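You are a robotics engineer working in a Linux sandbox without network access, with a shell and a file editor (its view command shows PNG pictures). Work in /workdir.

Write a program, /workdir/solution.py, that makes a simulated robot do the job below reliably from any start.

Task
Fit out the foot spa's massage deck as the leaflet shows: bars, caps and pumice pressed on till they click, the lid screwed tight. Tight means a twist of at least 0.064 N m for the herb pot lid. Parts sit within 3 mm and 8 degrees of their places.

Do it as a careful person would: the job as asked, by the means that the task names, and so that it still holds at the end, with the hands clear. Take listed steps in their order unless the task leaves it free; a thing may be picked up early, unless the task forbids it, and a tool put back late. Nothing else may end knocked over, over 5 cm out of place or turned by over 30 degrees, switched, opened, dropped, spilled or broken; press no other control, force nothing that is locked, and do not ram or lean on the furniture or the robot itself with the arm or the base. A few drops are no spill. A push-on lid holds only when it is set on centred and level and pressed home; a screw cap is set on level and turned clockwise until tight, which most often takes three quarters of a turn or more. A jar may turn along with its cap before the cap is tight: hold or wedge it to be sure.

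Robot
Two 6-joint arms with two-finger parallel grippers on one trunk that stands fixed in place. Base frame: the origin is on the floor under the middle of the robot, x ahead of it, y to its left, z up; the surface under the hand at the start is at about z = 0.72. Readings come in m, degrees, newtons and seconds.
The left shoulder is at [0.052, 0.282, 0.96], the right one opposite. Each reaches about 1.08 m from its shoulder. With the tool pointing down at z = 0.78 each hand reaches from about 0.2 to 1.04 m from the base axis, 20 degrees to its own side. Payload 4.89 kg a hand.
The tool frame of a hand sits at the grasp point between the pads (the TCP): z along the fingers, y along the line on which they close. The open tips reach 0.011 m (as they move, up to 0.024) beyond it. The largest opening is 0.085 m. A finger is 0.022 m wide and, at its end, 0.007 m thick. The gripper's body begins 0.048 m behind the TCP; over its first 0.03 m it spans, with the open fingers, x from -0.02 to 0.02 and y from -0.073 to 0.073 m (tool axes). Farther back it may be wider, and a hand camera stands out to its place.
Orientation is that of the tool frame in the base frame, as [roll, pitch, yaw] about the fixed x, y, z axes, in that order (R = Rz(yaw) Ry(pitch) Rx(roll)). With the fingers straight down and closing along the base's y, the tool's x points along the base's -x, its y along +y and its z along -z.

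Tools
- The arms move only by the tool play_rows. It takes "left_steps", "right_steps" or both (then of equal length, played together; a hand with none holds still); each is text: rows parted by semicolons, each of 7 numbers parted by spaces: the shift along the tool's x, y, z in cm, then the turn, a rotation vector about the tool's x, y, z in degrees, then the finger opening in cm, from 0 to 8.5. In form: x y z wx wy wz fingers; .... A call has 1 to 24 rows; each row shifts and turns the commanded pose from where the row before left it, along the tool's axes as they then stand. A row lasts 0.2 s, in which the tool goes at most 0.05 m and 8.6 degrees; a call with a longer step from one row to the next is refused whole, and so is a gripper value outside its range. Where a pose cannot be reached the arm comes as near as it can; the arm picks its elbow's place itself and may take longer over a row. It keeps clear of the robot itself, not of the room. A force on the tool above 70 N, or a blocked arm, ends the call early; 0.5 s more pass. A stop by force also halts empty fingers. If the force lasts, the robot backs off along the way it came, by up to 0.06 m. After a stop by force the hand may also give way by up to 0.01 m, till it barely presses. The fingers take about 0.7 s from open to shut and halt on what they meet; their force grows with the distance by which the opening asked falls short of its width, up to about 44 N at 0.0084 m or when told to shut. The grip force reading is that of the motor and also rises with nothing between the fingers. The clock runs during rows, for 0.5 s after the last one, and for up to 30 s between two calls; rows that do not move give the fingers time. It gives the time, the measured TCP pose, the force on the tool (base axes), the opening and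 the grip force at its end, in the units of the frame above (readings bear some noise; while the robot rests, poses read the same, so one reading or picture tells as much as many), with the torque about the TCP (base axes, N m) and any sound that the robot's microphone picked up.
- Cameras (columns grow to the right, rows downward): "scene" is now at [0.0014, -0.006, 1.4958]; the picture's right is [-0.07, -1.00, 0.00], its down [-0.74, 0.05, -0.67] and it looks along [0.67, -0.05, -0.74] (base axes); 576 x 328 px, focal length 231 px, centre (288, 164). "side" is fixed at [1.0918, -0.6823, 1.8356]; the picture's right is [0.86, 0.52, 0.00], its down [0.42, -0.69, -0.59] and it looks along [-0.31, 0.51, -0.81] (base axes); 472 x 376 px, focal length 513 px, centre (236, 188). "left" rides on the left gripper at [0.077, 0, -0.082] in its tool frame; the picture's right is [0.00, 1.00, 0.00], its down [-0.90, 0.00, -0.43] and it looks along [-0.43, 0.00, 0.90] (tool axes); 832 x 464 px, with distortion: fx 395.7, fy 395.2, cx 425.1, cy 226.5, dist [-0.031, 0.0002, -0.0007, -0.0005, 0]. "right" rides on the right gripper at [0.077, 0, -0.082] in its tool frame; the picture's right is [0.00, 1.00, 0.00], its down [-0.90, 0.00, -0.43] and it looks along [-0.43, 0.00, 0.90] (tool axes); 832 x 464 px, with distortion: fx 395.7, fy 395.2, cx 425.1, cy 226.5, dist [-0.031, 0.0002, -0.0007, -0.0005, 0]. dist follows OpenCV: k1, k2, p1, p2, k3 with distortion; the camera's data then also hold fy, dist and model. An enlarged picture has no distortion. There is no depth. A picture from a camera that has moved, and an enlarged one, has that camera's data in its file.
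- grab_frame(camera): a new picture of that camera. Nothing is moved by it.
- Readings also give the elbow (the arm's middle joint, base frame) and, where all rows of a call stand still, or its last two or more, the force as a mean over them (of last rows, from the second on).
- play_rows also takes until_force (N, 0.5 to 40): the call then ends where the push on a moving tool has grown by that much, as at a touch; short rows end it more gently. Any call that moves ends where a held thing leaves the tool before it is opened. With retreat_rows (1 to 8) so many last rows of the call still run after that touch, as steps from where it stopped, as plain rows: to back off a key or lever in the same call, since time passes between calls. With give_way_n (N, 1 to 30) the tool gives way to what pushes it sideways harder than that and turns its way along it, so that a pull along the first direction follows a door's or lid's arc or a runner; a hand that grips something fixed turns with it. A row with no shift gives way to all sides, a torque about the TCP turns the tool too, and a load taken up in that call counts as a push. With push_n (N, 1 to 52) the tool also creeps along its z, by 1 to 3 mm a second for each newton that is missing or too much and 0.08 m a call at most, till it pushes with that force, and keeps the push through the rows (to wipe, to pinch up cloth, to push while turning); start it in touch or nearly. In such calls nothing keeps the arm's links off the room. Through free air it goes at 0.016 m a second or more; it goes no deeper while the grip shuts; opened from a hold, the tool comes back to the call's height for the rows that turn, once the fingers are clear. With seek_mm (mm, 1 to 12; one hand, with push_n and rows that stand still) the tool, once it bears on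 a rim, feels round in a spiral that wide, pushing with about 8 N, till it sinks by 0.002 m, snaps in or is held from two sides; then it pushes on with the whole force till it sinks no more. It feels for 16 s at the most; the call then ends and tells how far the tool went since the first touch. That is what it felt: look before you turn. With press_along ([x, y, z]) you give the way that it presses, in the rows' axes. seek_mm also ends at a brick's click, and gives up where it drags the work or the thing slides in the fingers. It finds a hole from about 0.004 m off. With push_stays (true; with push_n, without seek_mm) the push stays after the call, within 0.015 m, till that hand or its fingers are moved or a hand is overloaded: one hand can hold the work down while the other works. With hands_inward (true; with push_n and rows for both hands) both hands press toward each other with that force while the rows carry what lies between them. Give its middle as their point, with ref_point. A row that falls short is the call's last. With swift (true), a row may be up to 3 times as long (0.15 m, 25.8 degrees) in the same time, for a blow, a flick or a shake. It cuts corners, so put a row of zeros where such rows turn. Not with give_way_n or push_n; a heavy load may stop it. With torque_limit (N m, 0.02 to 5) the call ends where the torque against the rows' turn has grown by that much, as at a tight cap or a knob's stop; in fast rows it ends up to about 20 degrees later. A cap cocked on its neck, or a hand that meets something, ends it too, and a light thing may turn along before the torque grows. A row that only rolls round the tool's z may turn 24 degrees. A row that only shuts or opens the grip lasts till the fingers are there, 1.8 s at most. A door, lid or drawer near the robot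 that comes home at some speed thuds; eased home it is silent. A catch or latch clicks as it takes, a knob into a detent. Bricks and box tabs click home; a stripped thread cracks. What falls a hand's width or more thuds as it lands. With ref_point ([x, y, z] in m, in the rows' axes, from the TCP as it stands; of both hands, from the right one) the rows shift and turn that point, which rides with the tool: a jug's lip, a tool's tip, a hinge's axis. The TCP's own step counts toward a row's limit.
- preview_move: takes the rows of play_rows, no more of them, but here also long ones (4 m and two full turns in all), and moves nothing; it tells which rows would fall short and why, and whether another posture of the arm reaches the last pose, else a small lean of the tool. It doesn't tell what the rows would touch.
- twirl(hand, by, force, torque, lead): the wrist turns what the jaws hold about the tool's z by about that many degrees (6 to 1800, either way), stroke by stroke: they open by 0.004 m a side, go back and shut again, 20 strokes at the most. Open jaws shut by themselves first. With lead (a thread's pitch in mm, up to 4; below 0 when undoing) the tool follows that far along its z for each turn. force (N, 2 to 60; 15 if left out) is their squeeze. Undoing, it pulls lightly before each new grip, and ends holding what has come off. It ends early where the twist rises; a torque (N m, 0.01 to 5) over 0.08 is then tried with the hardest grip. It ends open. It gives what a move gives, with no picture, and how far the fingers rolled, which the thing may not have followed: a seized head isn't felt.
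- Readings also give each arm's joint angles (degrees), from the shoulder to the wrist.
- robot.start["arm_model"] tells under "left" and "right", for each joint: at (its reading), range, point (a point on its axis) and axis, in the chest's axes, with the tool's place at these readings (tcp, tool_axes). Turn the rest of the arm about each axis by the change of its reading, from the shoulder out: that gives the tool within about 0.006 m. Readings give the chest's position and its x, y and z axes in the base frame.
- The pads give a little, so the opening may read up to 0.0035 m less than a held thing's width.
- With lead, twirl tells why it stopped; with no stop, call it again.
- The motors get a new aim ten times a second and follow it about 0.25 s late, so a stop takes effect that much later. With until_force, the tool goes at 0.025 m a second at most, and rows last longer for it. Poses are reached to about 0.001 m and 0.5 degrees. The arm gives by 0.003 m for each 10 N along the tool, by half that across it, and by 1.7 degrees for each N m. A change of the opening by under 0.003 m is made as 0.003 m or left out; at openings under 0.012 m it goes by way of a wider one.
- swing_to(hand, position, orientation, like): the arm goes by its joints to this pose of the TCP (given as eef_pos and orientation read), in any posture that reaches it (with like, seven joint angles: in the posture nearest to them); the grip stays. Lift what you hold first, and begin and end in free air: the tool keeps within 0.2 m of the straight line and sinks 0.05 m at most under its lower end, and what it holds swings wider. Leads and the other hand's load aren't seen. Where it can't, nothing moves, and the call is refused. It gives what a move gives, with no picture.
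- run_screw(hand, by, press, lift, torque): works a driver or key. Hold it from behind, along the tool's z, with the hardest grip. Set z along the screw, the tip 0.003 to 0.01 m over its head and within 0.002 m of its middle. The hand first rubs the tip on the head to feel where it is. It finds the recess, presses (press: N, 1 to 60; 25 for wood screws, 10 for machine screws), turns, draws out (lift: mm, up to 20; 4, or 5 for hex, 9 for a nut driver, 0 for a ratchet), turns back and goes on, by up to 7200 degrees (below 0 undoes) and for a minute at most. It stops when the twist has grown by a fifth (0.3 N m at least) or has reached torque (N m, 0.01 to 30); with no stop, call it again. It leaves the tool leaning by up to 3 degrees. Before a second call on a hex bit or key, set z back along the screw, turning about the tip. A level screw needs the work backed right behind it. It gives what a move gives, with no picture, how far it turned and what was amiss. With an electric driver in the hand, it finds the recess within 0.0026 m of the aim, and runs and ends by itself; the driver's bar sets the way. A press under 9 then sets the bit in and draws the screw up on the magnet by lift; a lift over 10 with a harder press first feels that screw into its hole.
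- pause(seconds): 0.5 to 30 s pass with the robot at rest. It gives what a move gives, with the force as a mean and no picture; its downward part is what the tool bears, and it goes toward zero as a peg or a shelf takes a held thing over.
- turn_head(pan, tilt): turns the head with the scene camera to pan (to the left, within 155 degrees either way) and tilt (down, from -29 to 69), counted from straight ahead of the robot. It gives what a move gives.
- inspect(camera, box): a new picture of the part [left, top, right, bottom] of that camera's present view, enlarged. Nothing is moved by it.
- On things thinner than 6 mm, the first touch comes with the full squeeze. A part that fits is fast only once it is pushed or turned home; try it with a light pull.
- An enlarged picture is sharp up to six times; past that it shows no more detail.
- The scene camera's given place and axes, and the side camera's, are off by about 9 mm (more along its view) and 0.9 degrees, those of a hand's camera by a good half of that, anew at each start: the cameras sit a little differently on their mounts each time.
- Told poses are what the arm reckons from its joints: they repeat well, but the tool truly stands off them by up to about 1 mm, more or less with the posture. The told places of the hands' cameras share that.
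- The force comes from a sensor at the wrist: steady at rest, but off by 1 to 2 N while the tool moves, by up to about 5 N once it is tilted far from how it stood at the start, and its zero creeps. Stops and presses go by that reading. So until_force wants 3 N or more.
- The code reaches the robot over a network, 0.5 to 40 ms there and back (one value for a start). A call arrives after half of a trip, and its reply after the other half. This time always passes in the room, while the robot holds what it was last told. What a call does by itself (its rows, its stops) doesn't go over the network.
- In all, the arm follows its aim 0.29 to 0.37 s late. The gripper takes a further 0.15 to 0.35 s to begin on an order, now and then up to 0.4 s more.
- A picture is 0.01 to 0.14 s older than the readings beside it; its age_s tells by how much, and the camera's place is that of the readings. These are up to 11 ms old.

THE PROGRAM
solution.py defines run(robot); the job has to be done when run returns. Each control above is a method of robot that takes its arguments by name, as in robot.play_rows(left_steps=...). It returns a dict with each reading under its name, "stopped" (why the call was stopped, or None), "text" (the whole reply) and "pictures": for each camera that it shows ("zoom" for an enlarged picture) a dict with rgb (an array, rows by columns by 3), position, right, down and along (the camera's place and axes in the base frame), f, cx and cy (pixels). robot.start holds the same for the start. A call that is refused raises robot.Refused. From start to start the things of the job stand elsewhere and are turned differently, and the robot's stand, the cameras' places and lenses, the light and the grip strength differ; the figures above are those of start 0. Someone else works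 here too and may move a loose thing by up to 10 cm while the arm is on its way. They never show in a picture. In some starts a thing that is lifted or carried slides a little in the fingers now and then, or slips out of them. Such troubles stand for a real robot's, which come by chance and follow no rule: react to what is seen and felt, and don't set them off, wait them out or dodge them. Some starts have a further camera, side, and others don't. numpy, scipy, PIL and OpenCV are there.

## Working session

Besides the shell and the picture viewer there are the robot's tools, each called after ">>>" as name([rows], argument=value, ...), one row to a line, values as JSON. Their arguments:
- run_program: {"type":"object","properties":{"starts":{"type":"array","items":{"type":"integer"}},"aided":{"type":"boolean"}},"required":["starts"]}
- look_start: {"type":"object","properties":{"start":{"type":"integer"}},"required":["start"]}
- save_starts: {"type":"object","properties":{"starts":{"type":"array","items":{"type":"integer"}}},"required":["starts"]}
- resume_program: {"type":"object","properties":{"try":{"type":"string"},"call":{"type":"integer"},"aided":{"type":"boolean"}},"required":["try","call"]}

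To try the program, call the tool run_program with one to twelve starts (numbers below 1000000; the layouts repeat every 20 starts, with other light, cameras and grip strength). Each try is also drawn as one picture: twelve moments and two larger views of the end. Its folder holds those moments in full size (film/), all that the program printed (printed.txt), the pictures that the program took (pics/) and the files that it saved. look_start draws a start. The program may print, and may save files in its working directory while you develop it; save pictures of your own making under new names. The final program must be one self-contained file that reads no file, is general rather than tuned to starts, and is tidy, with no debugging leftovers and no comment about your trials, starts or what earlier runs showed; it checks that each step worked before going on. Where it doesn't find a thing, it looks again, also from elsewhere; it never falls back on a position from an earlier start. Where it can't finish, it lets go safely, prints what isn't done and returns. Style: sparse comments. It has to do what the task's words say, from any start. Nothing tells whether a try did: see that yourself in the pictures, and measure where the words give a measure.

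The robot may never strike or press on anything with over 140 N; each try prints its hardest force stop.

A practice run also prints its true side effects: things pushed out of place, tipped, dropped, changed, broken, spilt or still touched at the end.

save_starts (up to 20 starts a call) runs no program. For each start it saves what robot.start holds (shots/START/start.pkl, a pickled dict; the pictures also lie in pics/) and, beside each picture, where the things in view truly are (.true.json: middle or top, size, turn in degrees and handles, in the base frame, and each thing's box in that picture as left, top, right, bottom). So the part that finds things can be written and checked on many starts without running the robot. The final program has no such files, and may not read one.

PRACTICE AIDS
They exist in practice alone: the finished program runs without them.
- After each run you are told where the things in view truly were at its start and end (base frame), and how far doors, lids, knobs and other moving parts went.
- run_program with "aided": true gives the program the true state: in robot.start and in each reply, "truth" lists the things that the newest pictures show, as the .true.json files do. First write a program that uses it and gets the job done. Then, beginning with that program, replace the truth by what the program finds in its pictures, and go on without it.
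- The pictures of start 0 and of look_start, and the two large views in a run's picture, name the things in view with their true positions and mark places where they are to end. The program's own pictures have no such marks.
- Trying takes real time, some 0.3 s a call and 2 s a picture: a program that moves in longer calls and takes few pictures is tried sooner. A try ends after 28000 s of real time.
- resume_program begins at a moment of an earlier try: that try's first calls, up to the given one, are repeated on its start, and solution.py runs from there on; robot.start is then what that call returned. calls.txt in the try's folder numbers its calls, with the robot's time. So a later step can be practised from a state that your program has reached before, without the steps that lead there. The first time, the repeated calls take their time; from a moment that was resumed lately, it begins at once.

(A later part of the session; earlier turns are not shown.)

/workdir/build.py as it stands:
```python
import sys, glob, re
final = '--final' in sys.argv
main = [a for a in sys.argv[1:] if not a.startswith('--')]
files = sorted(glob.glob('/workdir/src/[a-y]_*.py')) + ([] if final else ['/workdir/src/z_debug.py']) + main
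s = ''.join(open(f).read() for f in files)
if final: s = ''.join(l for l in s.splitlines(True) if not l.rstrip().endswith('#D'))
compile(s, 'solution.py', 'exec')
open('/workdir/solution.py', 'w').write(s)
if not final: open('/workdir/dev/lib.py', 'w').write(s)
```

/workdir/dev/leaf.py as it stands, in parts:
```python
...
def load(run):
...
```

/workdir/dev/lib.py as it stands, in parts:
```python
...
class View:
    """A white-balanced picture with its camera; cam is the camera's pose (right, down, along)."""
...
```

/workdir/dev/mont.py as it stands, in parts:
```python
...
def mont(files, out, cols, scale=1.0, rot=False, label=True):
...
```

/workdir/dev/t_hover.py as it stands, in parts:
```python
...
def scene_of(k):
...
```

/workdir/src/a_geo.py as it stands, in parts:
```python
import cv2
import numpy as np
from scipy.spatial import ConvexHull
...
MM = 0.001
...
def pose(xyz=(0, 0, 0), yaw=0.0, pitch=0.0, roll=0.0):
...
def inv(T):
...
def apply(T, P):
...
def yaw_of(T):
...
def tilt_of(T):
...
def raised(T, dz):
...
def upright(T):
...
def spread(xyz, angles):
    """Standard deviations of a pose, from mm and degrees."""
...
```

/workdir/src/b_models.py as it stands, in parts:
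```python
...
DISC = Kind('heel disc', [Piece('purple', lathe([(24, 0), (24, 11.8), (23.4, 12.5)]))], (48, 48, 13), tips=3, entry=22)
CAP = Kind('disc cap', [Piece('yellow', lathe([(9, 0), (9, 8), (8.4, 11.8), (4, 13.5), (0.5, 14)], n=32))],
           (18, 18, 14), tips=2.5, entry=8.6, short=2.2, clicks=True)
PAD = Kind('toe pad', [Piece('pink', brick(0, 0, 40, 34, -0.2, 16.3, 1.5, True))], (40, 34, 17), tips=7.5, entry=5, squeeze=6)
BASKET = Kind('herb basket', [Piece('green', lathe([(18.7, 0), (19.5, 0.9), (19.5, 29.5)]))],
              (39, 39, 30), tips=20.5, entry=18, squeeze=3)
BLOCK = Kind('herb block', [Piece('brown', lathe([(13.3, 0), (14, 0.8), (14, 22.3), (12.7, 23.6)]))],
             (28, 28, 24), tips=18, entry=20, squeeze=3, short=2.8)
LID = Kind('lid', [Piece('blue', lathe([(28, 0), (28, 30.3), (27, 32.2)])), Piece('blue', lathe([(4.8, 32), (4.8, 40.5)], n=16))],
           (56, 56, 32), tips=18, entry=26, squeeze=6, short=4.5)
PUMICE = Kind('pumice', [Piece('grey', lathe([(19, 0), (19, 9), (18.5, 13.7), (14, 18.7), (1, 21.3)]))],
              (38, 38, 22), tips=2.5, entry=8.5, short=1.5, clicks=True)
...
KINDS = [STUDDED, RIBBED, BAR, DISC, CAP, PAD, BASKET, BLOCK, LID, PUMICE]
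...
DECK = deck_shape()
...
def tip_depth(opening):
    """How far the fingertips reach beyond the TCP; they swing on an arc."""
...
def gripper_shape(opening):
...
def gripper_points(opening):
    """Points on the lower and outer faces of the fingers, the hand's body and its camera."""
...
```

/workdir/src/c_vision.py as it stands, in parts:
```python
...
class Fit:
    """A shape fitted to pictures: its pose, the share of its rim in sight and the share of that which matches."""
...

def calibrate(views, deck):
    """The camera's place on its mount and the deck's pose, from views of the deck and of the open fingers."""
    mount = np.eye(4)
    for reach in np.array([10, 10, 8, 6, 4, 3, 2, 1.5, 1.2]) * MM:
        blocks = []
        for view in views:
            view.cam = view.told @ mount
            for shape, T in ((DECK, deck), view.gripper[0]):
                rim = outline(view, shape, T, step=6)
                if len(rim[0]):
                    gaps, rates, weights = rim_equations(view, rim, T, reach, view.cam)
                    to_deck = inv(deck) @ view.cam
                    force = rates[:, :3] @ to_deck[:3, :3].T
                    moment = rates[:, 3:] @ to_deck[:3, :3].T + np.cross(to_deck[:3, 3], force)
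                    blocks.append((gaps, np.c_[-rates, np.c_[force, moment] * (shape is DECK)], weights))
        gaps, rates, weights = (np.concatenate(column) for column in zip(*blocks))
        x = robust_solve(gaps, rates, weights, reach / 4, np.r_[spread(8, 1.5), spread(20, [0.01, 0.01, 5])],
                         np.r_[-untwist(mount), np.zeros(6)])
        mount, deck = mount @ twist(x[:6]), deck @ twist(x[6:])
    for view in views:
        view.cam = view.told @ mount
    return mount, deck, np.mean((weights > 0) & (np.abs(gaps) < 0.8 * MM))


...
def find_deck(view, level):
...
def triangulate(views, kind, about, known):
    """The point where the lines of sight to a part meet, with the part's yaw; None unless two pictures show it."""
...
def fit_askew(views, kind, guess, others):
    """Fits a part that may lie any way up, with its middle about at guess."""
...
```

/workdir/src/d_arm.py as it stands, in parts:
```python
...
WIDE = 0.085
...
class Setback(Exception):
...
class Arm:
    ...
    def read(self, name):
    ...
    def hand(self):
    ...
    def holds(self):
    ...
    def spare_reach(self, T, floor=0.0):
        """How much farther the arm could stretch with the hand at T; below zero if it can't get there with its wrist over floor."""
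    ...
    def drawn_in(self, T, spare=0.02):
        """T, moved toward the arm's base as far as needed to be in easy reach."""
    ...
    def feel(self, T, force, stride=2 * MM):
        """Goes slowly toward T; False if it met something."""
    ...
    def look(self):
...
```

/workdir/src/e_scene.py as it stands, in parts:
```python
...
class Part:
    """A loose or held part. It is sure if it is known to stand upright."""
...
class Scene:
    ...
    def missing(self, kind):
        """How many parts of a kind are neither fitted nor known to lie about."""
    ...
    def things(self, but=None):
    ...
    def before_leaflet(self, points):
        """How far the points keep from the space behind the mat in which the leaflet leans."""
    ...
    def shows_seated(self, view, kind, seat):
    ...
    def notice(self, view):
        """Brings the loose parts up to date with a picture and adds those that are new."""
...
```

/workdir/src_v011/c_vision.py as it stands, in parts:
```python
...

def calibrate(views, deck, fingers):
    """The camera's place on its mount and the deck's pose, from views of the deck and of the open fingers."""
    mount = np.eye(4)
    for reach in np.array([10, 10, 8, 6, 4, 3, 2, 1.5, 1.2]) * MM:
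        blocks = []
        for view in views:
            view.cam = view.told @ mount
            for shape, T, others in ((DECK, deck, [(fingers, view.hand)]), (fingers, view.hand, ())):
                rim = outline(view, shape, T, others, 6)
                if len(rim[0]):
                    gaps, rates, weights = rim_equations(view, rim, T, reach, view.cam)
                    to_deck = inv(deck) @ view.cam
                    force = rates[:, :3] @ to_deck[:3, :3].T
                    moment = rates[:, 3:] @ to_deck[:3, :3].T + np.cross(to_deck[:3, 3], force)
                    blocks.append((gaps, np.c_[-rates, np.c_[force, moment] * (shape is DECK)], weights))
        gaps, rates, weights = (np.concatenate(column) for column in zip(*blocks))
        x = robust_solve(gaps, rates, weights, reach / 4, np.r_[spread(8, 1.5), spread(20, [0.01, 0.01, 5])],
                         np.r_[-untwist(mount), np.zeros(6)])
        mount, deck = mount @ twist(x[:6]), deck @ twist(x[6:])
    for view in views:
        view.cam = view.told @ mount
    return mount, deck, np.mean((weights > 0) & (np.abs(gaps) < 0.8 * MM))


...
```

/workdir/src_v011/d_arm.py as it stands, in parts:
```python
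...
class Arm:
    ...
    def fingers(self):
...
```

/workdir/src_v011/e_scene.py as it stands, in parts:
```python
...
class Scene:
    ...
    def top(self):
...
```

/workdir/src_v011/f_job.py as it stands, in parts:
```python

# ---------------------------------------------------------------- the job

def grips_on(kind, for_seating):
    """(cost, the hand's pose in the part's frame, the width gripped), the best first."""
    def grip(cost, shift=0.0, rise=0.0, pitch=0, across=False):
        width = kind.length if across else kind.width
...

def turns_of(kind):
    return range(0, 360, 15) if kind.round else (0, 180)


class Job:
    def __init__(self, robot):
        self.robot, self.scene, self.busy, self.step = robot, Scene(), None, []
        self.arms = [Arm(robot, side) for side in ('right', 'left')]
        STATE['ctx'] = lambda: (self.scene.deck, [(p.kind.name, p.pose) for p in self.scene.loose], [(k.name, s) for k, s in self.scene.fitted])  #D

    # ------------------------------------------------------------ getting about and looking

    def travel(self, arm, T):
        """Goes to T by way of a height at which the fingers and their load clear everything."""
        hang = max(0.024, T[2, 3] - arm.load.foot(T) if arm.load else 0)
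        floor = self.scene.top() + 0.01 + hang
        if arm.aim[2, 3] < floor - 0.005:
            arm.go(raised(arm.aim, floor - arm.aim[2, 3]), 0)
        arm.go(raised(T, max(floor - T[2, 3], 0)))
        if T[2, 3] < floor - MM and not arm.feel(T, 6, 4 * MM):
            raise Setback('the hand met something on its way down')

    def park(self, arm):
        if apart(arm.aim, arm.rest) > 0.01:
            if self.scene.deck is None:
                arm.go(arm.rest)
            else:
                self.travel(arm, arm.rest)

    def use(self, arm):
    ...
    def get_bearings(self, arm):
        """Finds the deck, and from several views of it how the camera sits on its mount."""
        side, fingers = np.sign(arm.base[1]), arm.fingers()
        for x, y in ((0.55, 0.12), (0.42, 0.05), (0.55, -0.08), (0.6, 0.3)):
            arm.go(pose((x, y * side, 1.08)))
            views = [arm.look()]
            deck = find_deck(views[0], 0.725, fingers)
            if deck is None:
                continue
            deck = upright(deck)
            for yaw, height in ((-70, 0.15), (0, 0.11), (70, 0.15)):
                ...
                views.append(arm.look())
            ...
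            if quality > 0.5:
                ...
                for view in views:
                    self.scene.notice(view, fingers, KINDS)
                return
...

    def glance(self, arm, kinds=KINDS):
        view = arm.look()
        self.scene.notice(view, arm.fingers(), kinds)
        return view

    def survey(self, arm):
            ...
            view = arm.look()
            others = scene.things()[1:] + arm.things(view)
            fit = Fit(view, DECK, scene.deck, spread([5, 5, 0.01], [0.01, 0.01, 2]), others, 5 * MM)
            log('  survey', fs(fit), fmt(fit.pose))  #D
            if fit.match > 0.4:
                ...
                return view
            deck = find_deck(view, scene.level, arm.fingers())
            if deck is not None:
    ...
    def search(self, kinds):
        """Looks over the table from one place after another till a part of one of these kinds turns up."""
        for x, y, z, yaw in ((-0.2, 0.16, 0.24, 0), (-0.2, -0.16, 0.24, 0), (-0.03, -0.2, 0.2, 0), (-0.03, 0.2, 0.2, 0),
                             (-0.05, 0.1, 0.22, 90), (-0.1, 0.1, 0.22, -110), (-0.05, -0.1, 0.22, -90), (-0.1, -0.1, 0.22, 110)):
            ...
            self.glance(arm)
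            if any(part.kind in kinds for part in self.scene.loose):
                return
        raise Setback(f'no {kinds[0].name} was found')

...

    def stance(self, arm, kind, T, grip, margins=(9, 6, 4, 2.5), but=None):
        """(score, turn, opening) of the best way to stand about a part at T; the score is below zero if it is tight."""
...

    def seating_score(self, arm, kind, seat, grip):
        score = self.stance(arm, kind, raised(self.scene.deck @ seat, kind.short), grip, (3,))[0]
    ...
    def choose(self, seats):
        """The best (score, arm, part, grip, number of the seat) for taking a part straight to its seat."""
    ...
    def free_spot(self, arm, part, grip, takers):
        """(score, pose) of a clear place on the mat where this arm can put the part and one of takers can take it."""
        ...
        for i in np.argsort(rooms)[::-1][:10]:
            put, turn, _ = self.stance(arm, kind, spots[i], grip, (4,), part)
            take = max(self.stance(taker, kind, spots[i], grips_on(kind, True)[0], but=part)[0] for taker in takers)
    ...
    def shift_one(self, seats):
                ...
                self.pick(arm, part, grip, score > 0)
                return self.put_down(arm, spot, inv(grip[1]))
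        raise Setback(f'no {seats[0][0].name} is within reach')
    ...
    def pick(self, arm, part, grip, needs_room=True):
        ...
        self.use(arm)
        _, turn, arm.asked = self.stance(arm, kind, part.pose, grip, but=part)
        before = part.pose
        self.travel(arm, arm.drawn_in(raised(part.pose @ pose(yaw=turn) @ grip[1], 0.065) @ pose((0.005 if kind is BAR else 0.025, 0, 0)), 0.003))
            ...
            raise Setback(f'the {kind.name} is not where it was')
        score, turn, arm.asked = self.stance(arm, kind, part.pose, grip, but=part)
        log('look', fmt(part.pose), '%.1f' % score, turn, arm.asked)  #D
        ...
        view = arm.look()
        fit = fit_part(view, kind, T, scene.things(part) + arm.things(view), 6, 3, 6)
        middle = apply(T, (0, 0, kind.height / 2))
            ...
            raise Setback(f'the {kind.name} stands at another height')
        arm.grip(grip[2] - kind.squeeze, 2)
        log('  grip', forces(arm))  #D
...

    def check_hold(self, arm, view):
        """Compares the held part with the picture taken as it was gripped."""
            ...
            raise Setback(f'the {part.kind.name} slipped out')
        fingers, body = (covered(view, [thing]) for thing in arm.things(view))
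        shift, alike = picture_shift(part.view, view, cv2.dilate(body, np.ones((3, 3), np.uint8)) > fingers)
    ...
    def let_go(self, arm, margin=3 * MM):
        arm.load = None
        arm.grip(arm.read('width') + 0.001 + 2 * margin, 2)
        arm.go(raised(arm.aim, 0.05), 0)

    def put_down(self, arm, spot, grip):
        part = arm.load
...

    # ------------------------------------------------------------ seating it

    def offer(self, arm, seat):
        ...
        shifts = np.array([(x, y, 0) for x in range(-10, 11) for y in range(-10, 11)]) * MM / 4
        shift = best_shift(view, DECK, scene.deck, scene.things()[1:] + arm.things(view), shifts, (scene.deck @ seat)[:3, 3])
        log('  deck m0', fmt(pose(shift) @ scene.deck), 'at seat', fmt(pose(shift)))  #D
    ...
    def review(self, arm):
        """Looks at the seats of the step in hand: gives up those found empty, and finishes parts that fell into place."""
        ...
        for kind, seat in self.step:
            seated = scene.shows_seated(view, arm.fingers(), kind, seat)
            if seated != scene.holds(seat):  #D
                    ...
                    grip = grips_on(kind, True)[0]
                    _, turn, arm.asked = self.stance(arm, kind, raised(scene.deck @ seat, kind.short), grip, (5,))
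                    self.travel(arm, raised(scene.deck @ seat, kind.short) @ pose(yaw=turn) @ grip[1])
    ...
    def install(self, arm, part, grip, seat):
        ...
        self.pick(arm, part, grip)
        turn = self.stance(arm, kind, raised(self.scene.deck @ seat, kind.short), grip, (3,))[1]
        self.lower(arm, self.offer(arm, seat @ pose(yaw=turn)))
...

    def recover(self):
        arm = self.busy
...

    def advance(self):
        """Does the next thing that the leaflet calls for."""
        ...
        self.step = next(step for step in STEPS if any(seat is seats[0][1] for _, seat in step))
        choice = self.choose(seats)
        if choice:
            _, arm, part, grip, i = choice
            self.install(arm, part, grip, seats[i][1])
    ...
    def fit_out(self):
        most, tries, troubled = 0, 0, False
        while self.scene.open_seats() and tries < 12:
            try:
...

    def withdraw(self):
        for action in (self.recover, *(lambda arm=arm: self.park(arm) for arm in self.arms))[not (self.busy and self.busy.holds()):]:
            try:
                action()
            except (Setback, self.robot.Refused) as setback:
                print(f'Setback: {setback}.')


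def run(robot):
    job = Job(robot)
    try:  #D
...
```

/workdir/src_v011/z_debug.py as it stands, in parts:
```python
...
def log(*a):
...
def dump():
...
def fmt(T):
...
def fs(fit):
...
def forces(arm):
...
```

```bash
cd /workdir; python3 - <<'EOF'
def sub(path, pairs):
    s = open(path).read()
    for a, b in pairs:
        if isinstance(a, tuple):
            i = s.index(a[0]); j = s.index(a[1], i)
            s = s[:i] + b + s[j:]
            continue
        assert s.count(a) == 1, (path, a, s.count(a))
        s = s.replace(a, b)
    open(path, 'w').write(s)

sub('src/f_job.py', [
(("def turns_of(kind):", "class Job:"), '''def askew_grips(part):
    """(cost, the hand's pose, the width gripped, the hand's pitch that would stand the part upright)."""
    kind = part.kind
    points, yaws = apply(part.pose, kind.points), range(0, 360, 3)
    widths = np.array([np.ptp(points @ pose(yaw=yaw)[:3, 1]) for yaw in yaws])
    flat_sides = (widths < np.minimum(np.roll(widths, 1), np.roll(widths, -1)) + 0.02 * MM) & (widths < 0.07)
    shifts = (0, -0.25, 0.25) if kind.length > 0.06 else (0,)
    for yaw, width in zip(np.array(yaws)[flat_sides], widths[flat_sides]):
        x, y, z = part.pose[:3, 2] @ pose(yaw=yaw)[:3, :3]
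        pad = gripper_shape(width)[0].points
        for pitch, depth, shift in product((-30, 0, 30, 55), (8, 2), shifts):
            middle = apply(part.pose, (shift * kind.length, 0, kind.height / 2))
            H = pose(middle, yaw, pitch) @ pose((0, 0, tip_depth(width) - depth * MM))
            H = raised(H, max(points[:, 2].min() + 1.5 * MM - apply(H, pad)[:, 2].min(), 0))
            wanted = pitch + np.degrees(np.arctan2(-x, z))
            left = abs(wanted - np.clip(wanted, *PITCH_RANGE)) + np.degrees(np.arcsin(abs(y)))
            yield left / 8 + abs(pitch) / 30 + (8 - depth) / 3 + 8 * abs(shift), H, width, wanted


def grip_at_rest(kind, held, pitch):
    """The grip, in the frame of a place on the mat, with which a part is set there by a hand at this pitch."""
    T = pose(pitch=pitch) @ held
    foot = np.r_[(T @ kind.middle)[:2, 3], apply(T, kind.points)[:, 2].min()]
    return 0, pose(-foot, pitch=pitch), np.ptp(apply(held, kind.points)[:, 1])


def turns_of(kind):
    return range(0, 360, 15) if kind.round else (0, 180)


'''),
(("    def travel(self, arm, T):", "    def park("), '''    def travel(self, arm, T):
        """Goes to T by way of a height at which the fingers and their load clear everything."""
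        hang = max([0.024] + [P[2, 3] - arm.load.foot(P) for P in (arm.aim, upright(T), T) if arm.load])
        floor = self.scene.top() + 0.01 + hang
        if arm.aim[2, 3] < floor - 0.005:
            arm.go(raised(arm.aim, floor - arm.aim[2, 3]), 0)
        high = raised(T, max(floor - T[2, 3], 0))
        for end in (arm.aim, high):
            if tilt_of(end) > 25:
                arm.go(arm.drawn_in(upright(end)), 0)
        arm.go(high)
        if T[2, 3] < floor - MM and not arm.feel(T, 6, 4 * MM):
            raise Setback('the hand met something on its way down')

'''),
("side, fingers = np.sign(arm.base[1]), arm.fingers()", "side = np.sign(arm.base[1])"),
("find_deck(views[0], 0.725, fingers)", "find_deck(views[0], 0.725)"),
("calibrate(views, deck, fingers)", "calibrate(views, deck)"),
("self.scene.notice(view, fingers, KINDS)", "self.scene.notice(view)"),
("def glance(self, arm, kinds=KINDS):", "def glance(self, arm):"),
("self.scene.notice(view, arm.fingers(), kinds)", "self.scene.notice(view)"),
("""            others = scene.things()[1:] + arm.things(view)
            fit = Fit(view, DECK, scene.deck, spread([5, 5, 0.01], [0.01, 0.01, 2]), others, 5 * MM)
""", """            fit = Fit([view], DECK, scene.deck, spread([5, 5, 0.01], [0.01, 0.01, 2]), scene.things()[1:], 5 * MM)
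"""),
("find_deck(view, scene.level, arm.fingers())", "find_deck(view, scene.level)"),
("""        for x, y, z, yaw in ((-0.2, 0.16,""", """        missing = sum(map(self.scene.missing, kinds))
        for x, y, z, yaw in ((-0.2, 0.16,"""),
("""            if any(part.kind in kinds for part in self.scene.loose):
                return
""", """            if sum(map(self.scene.missing, kinds)) < missing:
                return
"""),
(("    def stance(self", "    def seating_score"), '''    def ease(self, arm, H, width, margins=(9, 6, 4, 2.5), but=None):
        """(score, opening) for standing at H about a part of this width; the score is below zero if it is tight."""
        spare = min(arm.spare_reach(H, self.scene.top() if tilt_of(H) > 35 else 0), arm.spare_reach(raised(H, 0.07)))
        best = (-np.inf, WIDE)
        for margin in margins if spare > 0.003 else ():
            opening = min(width + 2 * margin * MM, WIDE)
            room = self.scene.room(apply(H, gripper_points(opening)), but) / MM
            score = 5 + min(room, margin - 1, 6) - 20 * (room < 0.3) + 100 * min(spare, 0.03) - abs(yaw_of(H)) / 90
            best = max(best, (score, opening))
            if room > margin - 1:
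                break
        return best

    def stance(self, arm, kind, T, grip, margins=(9, 6, 4, 2.5), but=None):
        """(score, opening, turn) of the best way to stand about a part at T."""
        return max((*self.ease(arm, T @ pose(yaw=turn) @ grip[1], grip[2], margins, but), turn) for turn in turns_of(kind))

'''),
("put, turn, _ = self.stance(", "put, _, turn = self.stance("),
("return self.put_down(arm, spot, inv(grip[1]))", "return self.put_down(arm, spot @ grip[1])"),
("        _, turn, arm.asked = self.stance(arm, kind, part.pose, grip, but=part)\n        before", "        _, arm.asked, turn = self.stance(arm, kind, part.pose, grip, but=part)\n        before"),
("score, turn, arm.asked = self.stance(", "score, arm.asked, turn = self.stance("),
("scene.things(part) + arm.things(view), 6, 3, 6)", "scene.things(part), 6, 3, 6)"),
(("        arm.grip(grip[2] - kind.squeeze, 2)", "    def check_hold"), '''        held = inv(grip[1])
        held[:3, 3] = apply(inv(view.hand), fit.pose[:3, 3]) * [1, 0, 1]
        self.close_on(arm, part, held, grip[2])
        part.view = view

    def close_on(self, arm, part, held, width):
        arm.grip(width - part.kind.squeeze, 2)
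        log('  grip', forces(arm), '%.1f' % (width / MM))  #D
        if not arm.holds() or abs(arm.read('width') - width + 0.001) > 0.004:
            raise Setback(f'the grip on the {part.kind.name} failed')
        self.scene.loose.remove(part)
        if part.sure and abs(part.pose[2, 3] - self.scene.level) < 0.002:
            self.scene.vacated.append((part.kind, part.pose))
        part.pose, arm.load, arm.clicked = held, part, False
        log('  load', fmt(part.pose))  #D

'''),
("for thing in arm.things(view))", "for thing in view.gripper)"),
("""        arm.grip(arm.read('width') + 0.001 + 2 * margin, 2)
        arm.go(raised(arm.aim, 0.05), 0)
""", """        arm.grip(arm.read('width') + 0.001 + 2 * margin, 2)
        arm.go(raised(arm.aim, 0.05), 0)
"""),
(("    def put_down(self", "    # ------------------------------------------------------------ seating"), '''    def put_down(self, arm, H):
        """Sets the load on the mat by feel, with the hand about at H."""
        part = arm.load
        H = raised(H, self.scene.level - part.foot(H))
        self.travel(arm, raised(H, 0.07))
        if arm.feel(raised(H, 0.015), 4, 4 * MM):
            arm.feel(raised(H, -0.025), 4, 1.5 * MM)
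        log('  put', fmt(H), 'at %.1f' % ((arm.hand()[2, 3] - H[2, 3]) / MM), forces(arm))  #D
        part.pose = H @ part.pose
        self.let_go(arm, 4 * MM)
        self.scene.loose.append(part)

    # ------------------------------------------------------------ parts that have tumbled

    def examine(self, part):
        """Finds from three sides how a doubtful part lies."""
        scene, kind, about = self.scene, part.kind, part.middle()
        over = pose((*about[:2], scene.top() + 0.035))
        arm = max(self.arms, key=lambda arm: min(arm.spare_reach(over), 0.04) + 0.02 * (arm is self.busy))
        self.use(arm)
        arm.asked, views = WIDE, []
        for yaw in (-70, 0, 70):
            T = arm.drawn_in(over @ pose(yaw=yaw) @ pose((-0.03, 0, 0)))
            self.travel(arm, raised(T, max(-2 * scene.before_leaflet(apply(T, gripper_points(WIDE))), 0)))
            views.append(arm.look())
        guess = triangulate(views, kind, about, scene.things(part))
        fit = None if guess is None else fit_askew(views, kind, guess, scene.things(part))
        if fit:  #D
            log('examine', kind.name, fmt(pose(about)), fmt(guess), fs(fit), fmt(fit.pose @ kind.middle), 'tilt %.0f' % tilt_of(fit.pose))  #D
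            for view, marks in zip(views, fit.marks): view.marks.append(marks)  #D
        if fit is None or fit.match < 0.5:
            scene.loose.remove(part)
            scene.dismissed.append(over)
            raise Setback(f'the {kind.name} is not where it was')
        part.pose = right_way_round(views, kind, fit.pose)
        part.sure = np.radians(tilt_of(part.pose)) * kind.length < 0.004
        if part.sure:
            T = upright(part.pose @ kind.middle) @ inv(kind.middle)
            part.pose = raised(T, (scene.level - T[2, 3]) * (abs(scene.level - T[2, 3]) < 0.003))

    def set_right(self, part):
        """Puts a part that lies askew on the mat, as nearly upright as the hand can turn it in one go."""
        scene, kind = self.scene, part.kind
        options = []
        for (cost, H, width, wanted), arm in product(askew_grips(part), self.arms):
            score, opening = self.ease(arm, H, width, but=part)
            if score > 0:
                options.append((score - cost + 3 * (arm is self.busy), arm, H, width, opening, wanted))
        if not options:
            raise Setback(f'there is no room to take the {kind.name}')
        score, arm, H, width, opening, wanted = max(options, key=lambda option: option[0])
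        held = inv(H) @ part.pose
        for most in (PITCH_RANGE[1], 60, 45, 0):
            grip = grip_at_rest(kind, held, np.clip(wanted, PITCH_RANGE[0], most))
            score, spot = self.free_spot(arm, part, grip, self.arms)
            if score > 0:
                break
        log('== right', arm.side, kind.name, fmt(H), 'w %.1f wanted %.0f' % (width / MM, wanted), '->', fmt(spot @ grip[1]), '%.1f' % score)  #D
        self.use(arm)
        arm.asked = opening
        self.travel(arm, H)
        self.close_on(arm, part, held, width)
        self.put_down(arm, spot @ grip[1])

'''),
("scene.things()[1:] + arm.things(view), shifts", "scene.things()[1:], shifts"),
("scene.shows_seated(view, arm.fingers(), kind, seat)", "scene.shows_seated(view, kind, seat)"),
("_, turn, arm.asked = self.stance(arm, kind, raised(scene.deck", "_, arm.asked, turn = self.stance(arm, kind, raised(scene.deck"),
("kind.short), grip, (3,))[1]", "kind.short), grip, (3,))[2]"),
(("    def recover(self):", "    def advance"), '''    def empty_hand(self, arm):
        part = arm.load
        if part and arm.holds():
            grip = grip_at_rest(part.kind, part.pose, 0)
            part.sure = False
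            self.put_down(arm, self.free_spot(arm, Part(part.kind, arm.aim), grip, self.arms)[1] @ grip[1])
        elif part or arm.holds():
            self.let_go(arm)

    def recover(self):
        """Empties the hand and finds out what a setback has left."""
        arm, scene = self.busy, self.scene
        if arm is None:
            return
        scene.upset.update(kind for kind, _ in self.step)
        part = arm.load
        self.empty_hand(arm)
        arm.go(raised(arm.aim, scene.level + 0.16 - arm.aim[2, 3]), 0)
        arm.asked = WIDE
        arm.go(arm.drawn_in(upright(arm.aim) @ pose((-0.02, 0, 0))))
        self.glance(arm)
        scene.notice(self.review(arm))
        if part and scene.missing(part.kind) > 0:
            self.search([part.kind])

'''),
("""        choice = self.choose(seats)
        if choice:
""", """        doubtful = next((part for part in self.scene.loose if not part.sure), None)
        choice = None if doubtful else self.choose(seats)
        if doubtful:
            self.examine(doubtful)
            if not doubtful.sure:
                self.set_right(doubtful)
        elif choice:
"""),
("tries < 12", "tries < 20"),
(("    def withdraw(self):", "def run(robot)"), '''    def withdraw(self):
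        for arm in sorted(self.arms, key=lambda arm: arm is not self.busy):
            try:
                self.empty_hand(arm)
                self.park(arm)
            except (Setback, self.robot.Refused) as setback:
                print(f'The {arm.side} hand could not be taken clear: {setback}.')


'''),
("# ---------------------------------------------------------------- the job\n", "# ---------------------------------------------------------------- the job\n\nPITCH_RANGE = (-30, 68)   # of a hand near the mat; its camera limits the one way, its wrist the other\n\n"),
])
sub('src/a_geo.py', [("import cv2\n", "from itertools import product\n\nimport cv2\n")])
open('src/c_vision.py', 'a').write('''

def turned_over(kind, T):
    return T @ kind.middle @ pose(roll=180) @ inv(kind.middle)


def right_way_round(views, kind, T):
    return T if T[2, 2] > 0 else turned_over(kind, T)
''')
EOF
cat > dev/p_flip.py <<'EOF'


def run(robot):
    global right_way_round
    job = Job(robot); scene = job.scene
    groups = [[CAP, PUMICE], [DISC, BLOCK], [PAD, BASKET], [LID, CAP]]
    try:
        for arm in job.arms: job.use(arm)
        key = GROUP(robot)
        for kind in groups[key]:
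            if not any(p.kind is kind for p in scene.loose): job.search([kind])
            part = next(p for p in scene.loose if p.kind is kind)
            want = {}
            def right_way_round(views, kind, T):
                return T if T[:3, 2] @ want['u'] > 0 else turned_over(kind, T)
            try:
                part.sure = False; want['u'] = part.pose[:3, 2]; job.examine(part); log('LABEL', kind.name, 'up')
                for phase in (0, 1):
                    part.pose = turned_over(kind, part.pose); part.sure = False
                    for go in range(3):
                        job.set_right(part)
                        want['u'] = part.pose[:3, 2]
                        job.examine(part)
                        log('LABEL', kind.name, 'true up', (part.pose[:3, 2] * (1 if phase else -1)).round(2))
                        if part.sure or (kind is LID and not phase and tilt_of(part.pose) < 30): break
            except Setback as e:
                log('SETBACK', e); job.empty_hand(job.busy)
        job.withdraw()
    finally:
        dump()

def GROUP(robot):
    hands = np.array(robot.start['left_eef_pos'][:2])
    return int(np.argmin([np.linalg.norm(hands - h) for h in HANDS]))
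EOF
ls shots | tr '\n' ' '; python3 - <<'EOF'
import pickle,glob
for s in (1,2,3,4,6,7,8,9):
    try:
        d=pickle.load(open(f'/workdir/shots/{s}/start.pkl','rb')); print(s,d['left_eef_pos'])
    except Exception as e: print(s,e)
EOF
grep -c SETBACK runs/01[01]*/log.txt
```

```text
0 1 10 11 12 13 14 15 16 17 18 19 2 3 4 5 6 7 8 9 1 [0.6505, 0.3549, 0.9961]
2 [0.5469, 0.1232, 1.0508]
3 [0.706, 0.334, 0.9982]
4 [0.5886, 0.1562, 1.0803]
6 [0.562, 0.3095, 1.0095]
7 [0.5367, 0.3256, 1.0096]
8 [0.5844, 0.2833, 1.0477]
9 [0.5764, 0.3487, 1.0645]
runs/010_start21/log.txt:13
runs/010_start22/log.txt:1
runs/010_start23/log.txt:12
runs/010_start24/log.txt:17
runs/010_start25/log.txt:2
runs/010_start26/log.txt:1
runs/010_start27/log.txt:12
runs/010_start28/log.txt:15
runs/011_start20/log.txt:0
runs/011_start29/log.txt:16
runs/011_start30/log.txt:4
runs/011_start31/log.txt:0
runs/011_start32/log.txt:0
runs/011_start33/log.txt:4
runs/011_start34/log.txt:0
runs/011_start35/log.txt:1
```

```bash
cd /workdir; cat dev/leaf.py | head -40; cat dev/t_hover.py | head -30; echo "HANDS = [np.array(h) for h in ((0.6505, 0.3549), (0.5469, 0.1232), (0.706, 0.334), (0.5886, 0.1562))]" >> dev/p_flip.py
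```

```text
import sys,pickle,json; sys.path.insert(0,'dev')
from lib import *
from mont import mont
X0=[705,755,705,555,605,655,655,605,655,705,755,755,555,605,655,705,705,655,655,755]
Y0=[135,185,-15,135,35,35,85,185,135,185,135,35,35,-15,185,85,185,-15,85,135]
DECKS={s:np.array([X0[s]+40,Y0[s]-185,728])*MM for s in range(20)}
def load(run):
    import glob
    K=pickle.load(open(run+'/kept.pkl','rb')); files=sorted(glob.glob(run+'/pics/*_zoom.png'),key=lambda f:int(f.split('/')[-1].split('_')[0]))
    for k,f in zip(K,files): k['file']=f
    return K
def view_of(k,mount=None):
    return View({**k['pic'],'rgb':cv2.imread(k['file'])[...,::-1]},k['gains'],k['mount'] if mount is None else mount)
if __name__=='__main__':
    out=[]
    for s in range(20):
        d=pickle.load(open(f'shots/{s}/start.pkl','rb')); v=View(d['pictures']['right'],np.ones(3),np.eye(4))
        x,y=np.meshgrid(np.arange(.26,.05,-.0015),np.arange(.33,-.33,-.0015),indexing='ij')
        q=(np.dstack([x,y,x*0-.008])+DECKS[s]-v.cam[:3,3])@v.cam[:3,:3]; u=q[...,:2]/q[...,2:]; u*=1-.031*(u**2).sum(-1,keepdims=True)
        im=np.uint8(np.clip(v.sample(u*v.f+v.centre),0,255))[...,::-1].copy()
        for xx in(.14,.17,.2): r=int((.26-xx)/.0015); im[r,::3]=(0,0,255)
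        im[::3,220]=(0,0,255); cv2.putText(im,str(s),(2,14),0,.5,(0,255,255),1); out.append(im)
    mont(out,'pics/m1.png',4)
    for s in(0,11,5,12):
        K=load(f'runs/007_start{s}'); f=gripper_shape(.0852)
        vs=[view_of(k) for k in K[:6]]; m,D,q=calibrate(vs,pose(DECKS[s]),f)
        sift=cv2.SIFT_create(3000); fe=[sift.detectAndCompute(cv2.cvtColor(np.uint8(np.clip(v.rgb,0,255)),cv2.COLOR_RGB2GRAY),None) for v in vs]; P=[]
        for a,b in((0,4),(0,5),(4,5)):
            for m1,m2 in cv2.BFMatcher().knnMatch(fe[a][1],fe[b][1],k=2):
                if m1.distance<.75*m2.distance:
                    da,db=vs[a].rays(fe[a][0][m1.queryIdx].pt),vs[b].rays(fe[b][0][m1.trainIdx].pt); oa,ob=vs[a].cam[:3,3],vs[b].cam[:3,3]
                    t=np.linalg.lstsq(np.c_[da,-db],ob-oa,rcond=None)[0]
                    if np.linalg.norm(oa+da*t[0]-ob-db*t[1])<.0015: P.append(oa+da*t[0]-DECKS[s])
        P=np.array(P); P=P[(P[:,0]>.13)&(P[:,0]<.4)&(P[:,2]>.005)]
        c=np.linalg.lstsq(np.c_[np.ones(len(P)),P[:,1:]],P[:,0],rcond=None)[0]; print(s,len(P),c,P.min(0),P.max(0))
import sys; sys.path.insert(0,'dev')
from leaf import *
import glob
BY={k.name:k for k in KINDS}
def nums(s): return [float(v) for v in re.findall(r'-?\d+\.?\d*',s)]
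def P(s):
    v=nums(s); return pose(np.array(v[:3])*MM,v[5],v[4],v[3])
def events(prefix):
    out=[]
    for run in sorted(glob.glob(f'runs/{prefix}*')):
        K=load(run); cur=None
        for l in open(run+'/log.txt'):
            m=re.match(r'\[ *\d+ c\d+ #(\d+)\] +(.*)',l)
            if not m: continue
            i,t=int(m.group(1)),m.group(2)
            m=re.match(r'== (left|right) ([a-z ]+) (\(.*?\)) -> (\(.*?\))',t)
            if m: cur=dict(run=run,K=K,st=run.split('start')[1],side=m.group(1),kind=BY[m.group(2)],seat=P(m.group(4)),gaps=[]); out.append(cur)
            elif t.startswith('== shift'): cur={'gaps':[]}
            elif cur is None: continue
            elif t.startswith('look'): cur['above']=i; cur['look']=P(t[:t.index(')')]); cur['turn']=nums(t[t.index(')'):])[1]
            elif t.startswith('around'): cur['around']=i
            elif t.startswith('load'): cur['load']=P(t)
            elif t.startswith('held'): cur['hover']=i; cur['heldline']=t
            elif t.startswith('deck m'): cur['shift']=P(t[t.index('at seat'):]); cur['deck']=P(t[t.index('('):t.index(')')])
            elif t.startswith('gap'): cur['gaps'].append(nums(t)[:6])
            elif t.startswith('seated'): cur['seated']=i
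            elif t.startswith('SETBACK'): cur.setdefault('setback',t[8:])
    return out
def scene_of(k):
    deck,loose,fitted=pickle.loads(k['ctx']); s=Scene(); s.deck=s.mat=deck
```

```bash
cd /workdir; python3 build.py && python3 - <<'EOF'
import re
s=open('dev/leaf.py').read()
s=s.replace("""    return View({**k['pic'],'rgb':cv2.imread(k['file'])[...,::-1]},k['gains'],k['mount'] if mount is None else mount)
""","""    v=View({**k['pic'],'rgb':cv2.imread(k['file'])[...,::-1]},k['gains'],k['mount'] if mount is None else mount)
    v.gripper.append((gripper_shape(k['width']),v.hand)); return v
""")
open('dev/leaf.py','w').write(s)
EOF
cat > dev/t_right.py <<'EOF'
import sys; sys.path.insert(0,'dev')
from t_hover import *
import lib, time
K=load('runs/011_start29'); st=pickle.load(open('shots/9/start.pkl','rb'))
class R:
    start=st
    class Refused(Exception): pass
for idx in (8,62):
  for name in ('disc cap','pumice','toe pad','lid','herb basket','heel disc','ribbed roller','keeper bar'):
    for rot in ((0,0,180),(0,90,0),(0,-90,0),(80,90,0),(30,20,0)):
        job=Job(R); job.scene=scene_of(K[idx]); job.busy=job.arms[1]
        part=next((p for p in job.scene.loose if p.kind.name==name),None)
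        if part is None or (part.kind.length>.06 and rot!=(30,20,0)): continue
        T=part.pose@part.kind.middle@pose((0,0,0),*rot)@inv(part.kind.middle); part.pose=raised(T,job.scene.level-apply(T,part.kind.points)[:,2].min()); part.sure=False
        out={}
        job.use=lambda a:None; job.travel=lambda a,H:out.update(H=H,arm=a); job.close_on=lambda a,p,held,w:out.update(held=held,w=w); job.put_down=lambda a,H:out.update(P=H)
        lib.log=lambda *a:None; t=time.time()
        try: job.set_right(part)
        except Setback as e: print(name,rot,e); continue
        print(idx,name,rot,out['arm'].side,fmt(out['H']),'%.0f'%(out['w']/MM),'->',fmt(out['P']),'tilt %.0f'%tilt_of(out['P']@out['held']),'%.1fs'%(time.time()-t))
EOF
python3 dev/t_right.py 2>&1 | sed -E 's/\| -?0\.0 /| /g'
```

```text
8 disc cap (0, 0, 180) left (597.0 -71.0 754.8 | -30.0 6.0) 18 -> (594.9 -61.4 745.9 | 60.0 90.0) tilt 90 6.4s
8 disc cap (0, 90, 0) left (612.7 -70.2 754.8 | 30.0 0.0) 18 -> (584.3 -80.1 754.9 | -30.0 -0.0) tilt 30 2.3s
8 disc cap (0, -90, 0) left (597.0 -70.2 754.8 | -30.0 0.0) 18 -> (594.8 -63.4 744.0 | 60.0 90.0) tilt 0 2.1s
8 disc cap (80, 90, 0) left (604.8 -70.2 754.3 | 0.0 -99.0) 18 -> (610.9 -74.7 745.1 | 68.0 -105.0) tilt 22 2.1s
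8 disc cap (30, 20, 0) left (604.8 -70.2 754.5 | 0.0 30.0) 18 -> (589.5 -80.1 750.9 | -20.0 -0.0) tilt 0 3.3s
8 pumice (0, 0, 180) right (828.4 -299.6 753.7 | -30.0 3.0) 38 -> (838.7 -314.9 754.6 | 68.0 -75.0) tilt 82 2.3s
8 pumice (0, 90, 0) right (835.6 -299.2 762.5 | 0.0 0.0) 38 -> (807.5 -300.2 763.5 | -30.0 -0.0) tilt 60 1.4s
8 pumice (0, -90, 0) right (828.4 -299.2 760.6 | -30.0 0.0) 38 -> (838.0 -312.3 747.3 | 60.0 -75.0) tilt 0 1.4s
8 pumice (80, 90, 0) right (836.7 -292.1 760.6 | -30.0 -99.0) 38 -> (838.0 -312.3 747.6 | 60.0 -75.0) tilt 1 1.5s
8 pumice (30, 20, 0) right (835.6 -299.2 760.4 | 0.0 30.0) 38 -> (829.8 -300.3 753.6 | -20.0 -0.0) tilt 0 2.1s
8 toe pad (0, 0, 180) left (571.2 -246.4 753.5 | -30.0 -102.0) 40 -> (574.8 -226.0 758.4 | 45.0 90.0) tilt 105 1.4s
8 toe pad (0, 90, 0) left (562.5 -251.8 761.9 | -30.0 -12.0) 34 -> (574.8 -229.7 752.9 | 45.0 90.0) tilt 15 1.4s
8 toe pad (0, -90, 0) right (581.6 -255.8 757.6 | 55.0 -12.0) 34 -> (547.4 -240.1 752.3 | -30.0 -0.0) tilt 5 0.6s
8 toe pad (80, 90, 0) left (569.7 -253.3 763.9 | 0.0 69.0) 34 -> (574.8 -229.7 759.4 | 45.0 90.0) tilt 45 1.6s
8 toe pad (30, 20, 0) left (569.7 -253.3 758.5 | 0.0 18.0) 34 -> (559.8 -240.1 751.7 | 20.0 -0.0) tilt 0 0.6s
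8 lid (0, 0, 180) left (652.9 -340.8 763.7 | -30.0 3.0) 56 -> (642.4 -212.6 763.4 | 68.0 45.0) tilt 82 2.3s
8 lid (0, 90, 0) right (668.2 -340.5 763.8 | 55.0 0.0) 56 -> (648.9 -300.2 757.5 | -30.0 -0.0) tilt 5 1.3s
8 lid (0, -90, 0) left (652.9 -340.5 767.1 | -30.0 0.0) 56 -> (657.4 -250.5 750.9 | 60.0 75.0) tilt 0 1.3s
8 lid (80, 90, 0) left (659.6 -334.8 767.0 | -30.0 -99.0) 57 -> (659.7 -251.6 751.3 | 60.0 60.0) tilt 1 1.3s
8 lid (30, 20, 0) right (658.7 -340.5 765.3 | 0.0 30.0) 56 -> (650.8 -300.2 756.0 | -20.0 -0.0) tilt 0 1.5s
8 herb basket (0, 0, 180) left (798.0 -223.0 756.0 | -30.0 3.0) 39 -> (698.0 -208.2 755.7 | 60.0 75.0) tilt 90 3.6s
8 herb basket (0, 90, 0) right (812.3 -222.6 761.0 | 30.0 0.0) 39 -> (787.6 -220.2 763.8 | -30.0 -0.0) tilt 30 1.2s
8 herb basket (0, -90, 0) left (798.0 -222.6 761.0 | -30.0 0.0) 39 -> (698.0 -208.2 751.3 | 60.0 75.0) tilt 0 1.2s
8 herb basket (80, 90, 0) left (807.0 -211.1 756.8 | 55.0 81.0) 39 -> (687.7 -220.2 758.0 | -30.0 -0.0) tilt 5 1.3s
8 herb basket (30, 20, 0) right (805.1 -222.6 763.9 | 0.0 30.0) 39 -> (789.9 -220.2 757.5 | -20.0 -0.0) tilt 0 1.3s
8 heel disc (0, 0, 180) left (551.7 204.0 752.5 | -30.0 3.0) 48 -> (593.1 199.9 757.8 | 68.0 -0.0) tilt 82 3.1s
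8 heel disc (0, 90, 0) left (568.9 204.3 760.6 | 55.0 0.0) 48 -> (568.4 199.9 749.0 | -30.0 -0.0) tilt 5 1.7s
8 heel disc (0, -90, 0) left (551.7 204.3 764.4 | -30.0 0.0) 48 -> (586.3 199.9 742.1 | 60.0 -0.0) tilt 0 1.8s
8 heel disc (80, 90, 0) left (559.2 210.7 764.4 | -30.0 -99.0) 48 -> (586.2 199.9 742.5 | 60.0 -0.0) tilt 1 1.8s
8 heel disc (30, 20, 0) left (558.2 204.3 756.5 | 0.0 30.0) 48 -> (570.5 199.9 747.9 | -20.0 -0.0) tilt 0 3.0s
8 ribbed roller (30, 20, 0) left (704.8 184.0 766.2 | 0.0 30.0) 26 -> (615.0 194.6 756.9 | -20.0 90.0) tilt 0 0.7s
8 keeper bar (30, 20, 0) left (605.2 64.3 774.1 | 0.0 -60.0) 19 -> (594.9 65.2 748.9 | 20.0 90.0) tilt 0 0.9s
62 disc cap (0, 0, 180) left (604.7 -156.0 754.9 | -30.0 6.0) 18 -> (565.1 -156.7 744.2 | 68.0 -120.0) tilt 82 3.7s
62 disc cap (0, 90, 0) left (620.4 -155.2 754.9 | 30.0 0.0) 18 -> (604.4 -159.7 754.9 | -30.0 -0.0) tilt 30 1.7s
62 disc cap (0, -90, 0) left (604.6 -155.2 754.9 | -30.0 0.0) 18 -> (583.3 -145.2 744.0 | 60.0 60.0) tilt 0 1.5s
62 disc cap (80, 90, 0) left (612.5 -155.2 754.4 | 0.0 -99.0) 18 -> (587.4 -172.7 745.1 | 68.0 -120.0) tilt 22 1.5s
62 disc cap (30, 20, 0) left (612.5 -155.2 754.5 | 0.0 30.0) 18 -> (609.5 -159.7 750.9 | -20.0 -0.0) tilt 0 2.3s
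62 pumice (0, 0, 180) right (828.4 -299.3 753.7 | -30.0 3.0) 38 -> (838.8 -314.5 754.6 | 68.0 -75.0) tilt 82 2.3s
62 pumice (0, 90, 0) right (835.6 -299.0 762.5 | 0.0 0.0) 38 -> (807.6 -299.8 763.6 | -30.0 -0.0) tilt 60 1.4s
62 pumice (0, -90, 0) right (828.4 -299.0 760.6 | -30.0 0.0) 38 -> (838.1 -311.9 747.3 | 60.0 -75.0) tilt 0 1.5s
62 pumice (80, 90, 0) right (836.7 -291.9 760.6 | -30.0 -99.0) 38 -> (838.1 -311.9 747.7 | 60.0 -75.0) tilt 1 1.5s
62 pumice (30, 20, 0) right (835.6 -299.0 760.4 | 0.0 30.0) 38 -> (829.9 -299.8 753.7 | -20.0 -0.0) tilt 0 2.1s
62 toe pad (0, 0, 180) left (570.9 -246.4 753.5 | -30.0 -102.0) 40 -> (574.9 -225.5 758.4 | 45.0 90.0) tilt 105 1.4s
62 toe pad (0, 90, 0) left (562.2 -251.8 762.0 | -30.0 -12.0) 34 -> (574.9 -229.2 752.9 | 45.0 90.0) tilt 15 1.4s
62 toe pad (0, -90, 0) right (581.3 -255.8 757.6 | 55.0 -12.0) 34 -> (547.5 -239.7 752.3 | -30.0 -0.0) tilt 5 0.7s
62 toe pad (80, 90, 0) left (569.4 -253.3 763.9 | 0.0 69.0) 34 -> (574.9 -229.2 759.4 | 45.0 90.0) tilt 45 1.4s
62 toe pad (30, 20, 0) left (569.4 -253.3 758.5 | 0.0 18.0) 34 -> (560.0 -239.7 751.8 | 20.0 -0.0) tilt 0 0.6s
62 lid (0, 0, 180) left (652.9 -340.8 763.7 | -30.0 3.0) 56 -> (592.2 -50.1 763.4 | 68.0 -105.0) tilt 82 2.4s
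62 lid (0, 90, 0) right (668.2 -340.5 763.8 | 55.0 0.0) 56 -> (649.1 -299.7 757.5 | -30.0 -0.0) tilt 5 1.3s
62 lid (0, -90, 0) left (652.9 -340.5 767.2 | -30.0 0.0) 56 -> (657.5 -250.0 750.9 | 60.0 75.0) tilt 0 1.4s
62 lid (80, 90, 0) left (659.6 -334.8 767.1 | -30.0 -99.0) 57 -> (659.9 -251.1 751.4 | 60.0 60.0) tilt 1 1.3s
62 lid (30, 20, 0) right (658.7 -340.5 765.3 | 0.0 30.0) 56 -> (650.9 -299.7 756.0 | -20.0 -0.0) tilt 0 1.5s
62 herb basket (0, 0, 180) left (797.6 -222.5 756.0 | -30.0 3.0) 39 -> (564.3 -170.3 755.7 | 68.0 45.0) tilt 82 2.3s
62 herb basket (0, 90, 0) right (811.9 -222.1 761.0 | 30.0 0.0) 39 -> (787.7 -219.8 763.9 | -30.0 -0.0) tilt 30 1.3s
62 herb basket (0, -90, 0) left (797.6 -222.1 761.0 | -30.0 0.0) 39 -> (698.1 -207.8 751.3 | 60.0 75.0) tilt 0 1.2s
62 herb basket (80, 90, 0) left (806.6 -210.6 756.8 | 55.0 81.0) 39 -> (687.8 -219.7 758.1 | -30.0 -0.0) tilt 5 1.3s
62 herb basket (30, 20, 0) right (804.7 -222.1 763.9 | 0.0 30.0) 39 -> (790.0 -219.8 757.6 | -20.0 -0.0) tilt 0 1.3s
```

```bash
cd /workdir; python3 - <<'EOF'
import sys,glob,cv2,json; sys.path.insert(0,'dev')
from mont import mont
ims=[]
for s in range(20):
    f=glob.glob(f'shots/{s}/pics/*scene.png')[0]; im=cv2.imread(f)[20:250,110:470]; cv2.putText(im,str(s),(2,14),0,.5,(0,255,255),1); ims.append(im)
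mont(ims,'pics/m1.png',4)
names={}
for s in range(20):
    for f in glob.glob(f'shots/{s}/pics/*.true.json'):
        d=json.load(open(f)); d=d if isinstance(d,list) else d.get('things',d)
        for t in (d if isinstance(d,list) else d.values()):
            if isinstance(t,dict): names.setdefault(t.get('name'),set()).add(s)
print({k:len(v) for k,v in names.items()})
EOF
```

```text
{'ribbed roller': 20, 'studded roller': 20, 'heel disc': 20, 'toe pad': 20, 'herb basket': 20, 'pressed herb block': 20, 'keeper bar': 20, 'disc cap': 20}
```

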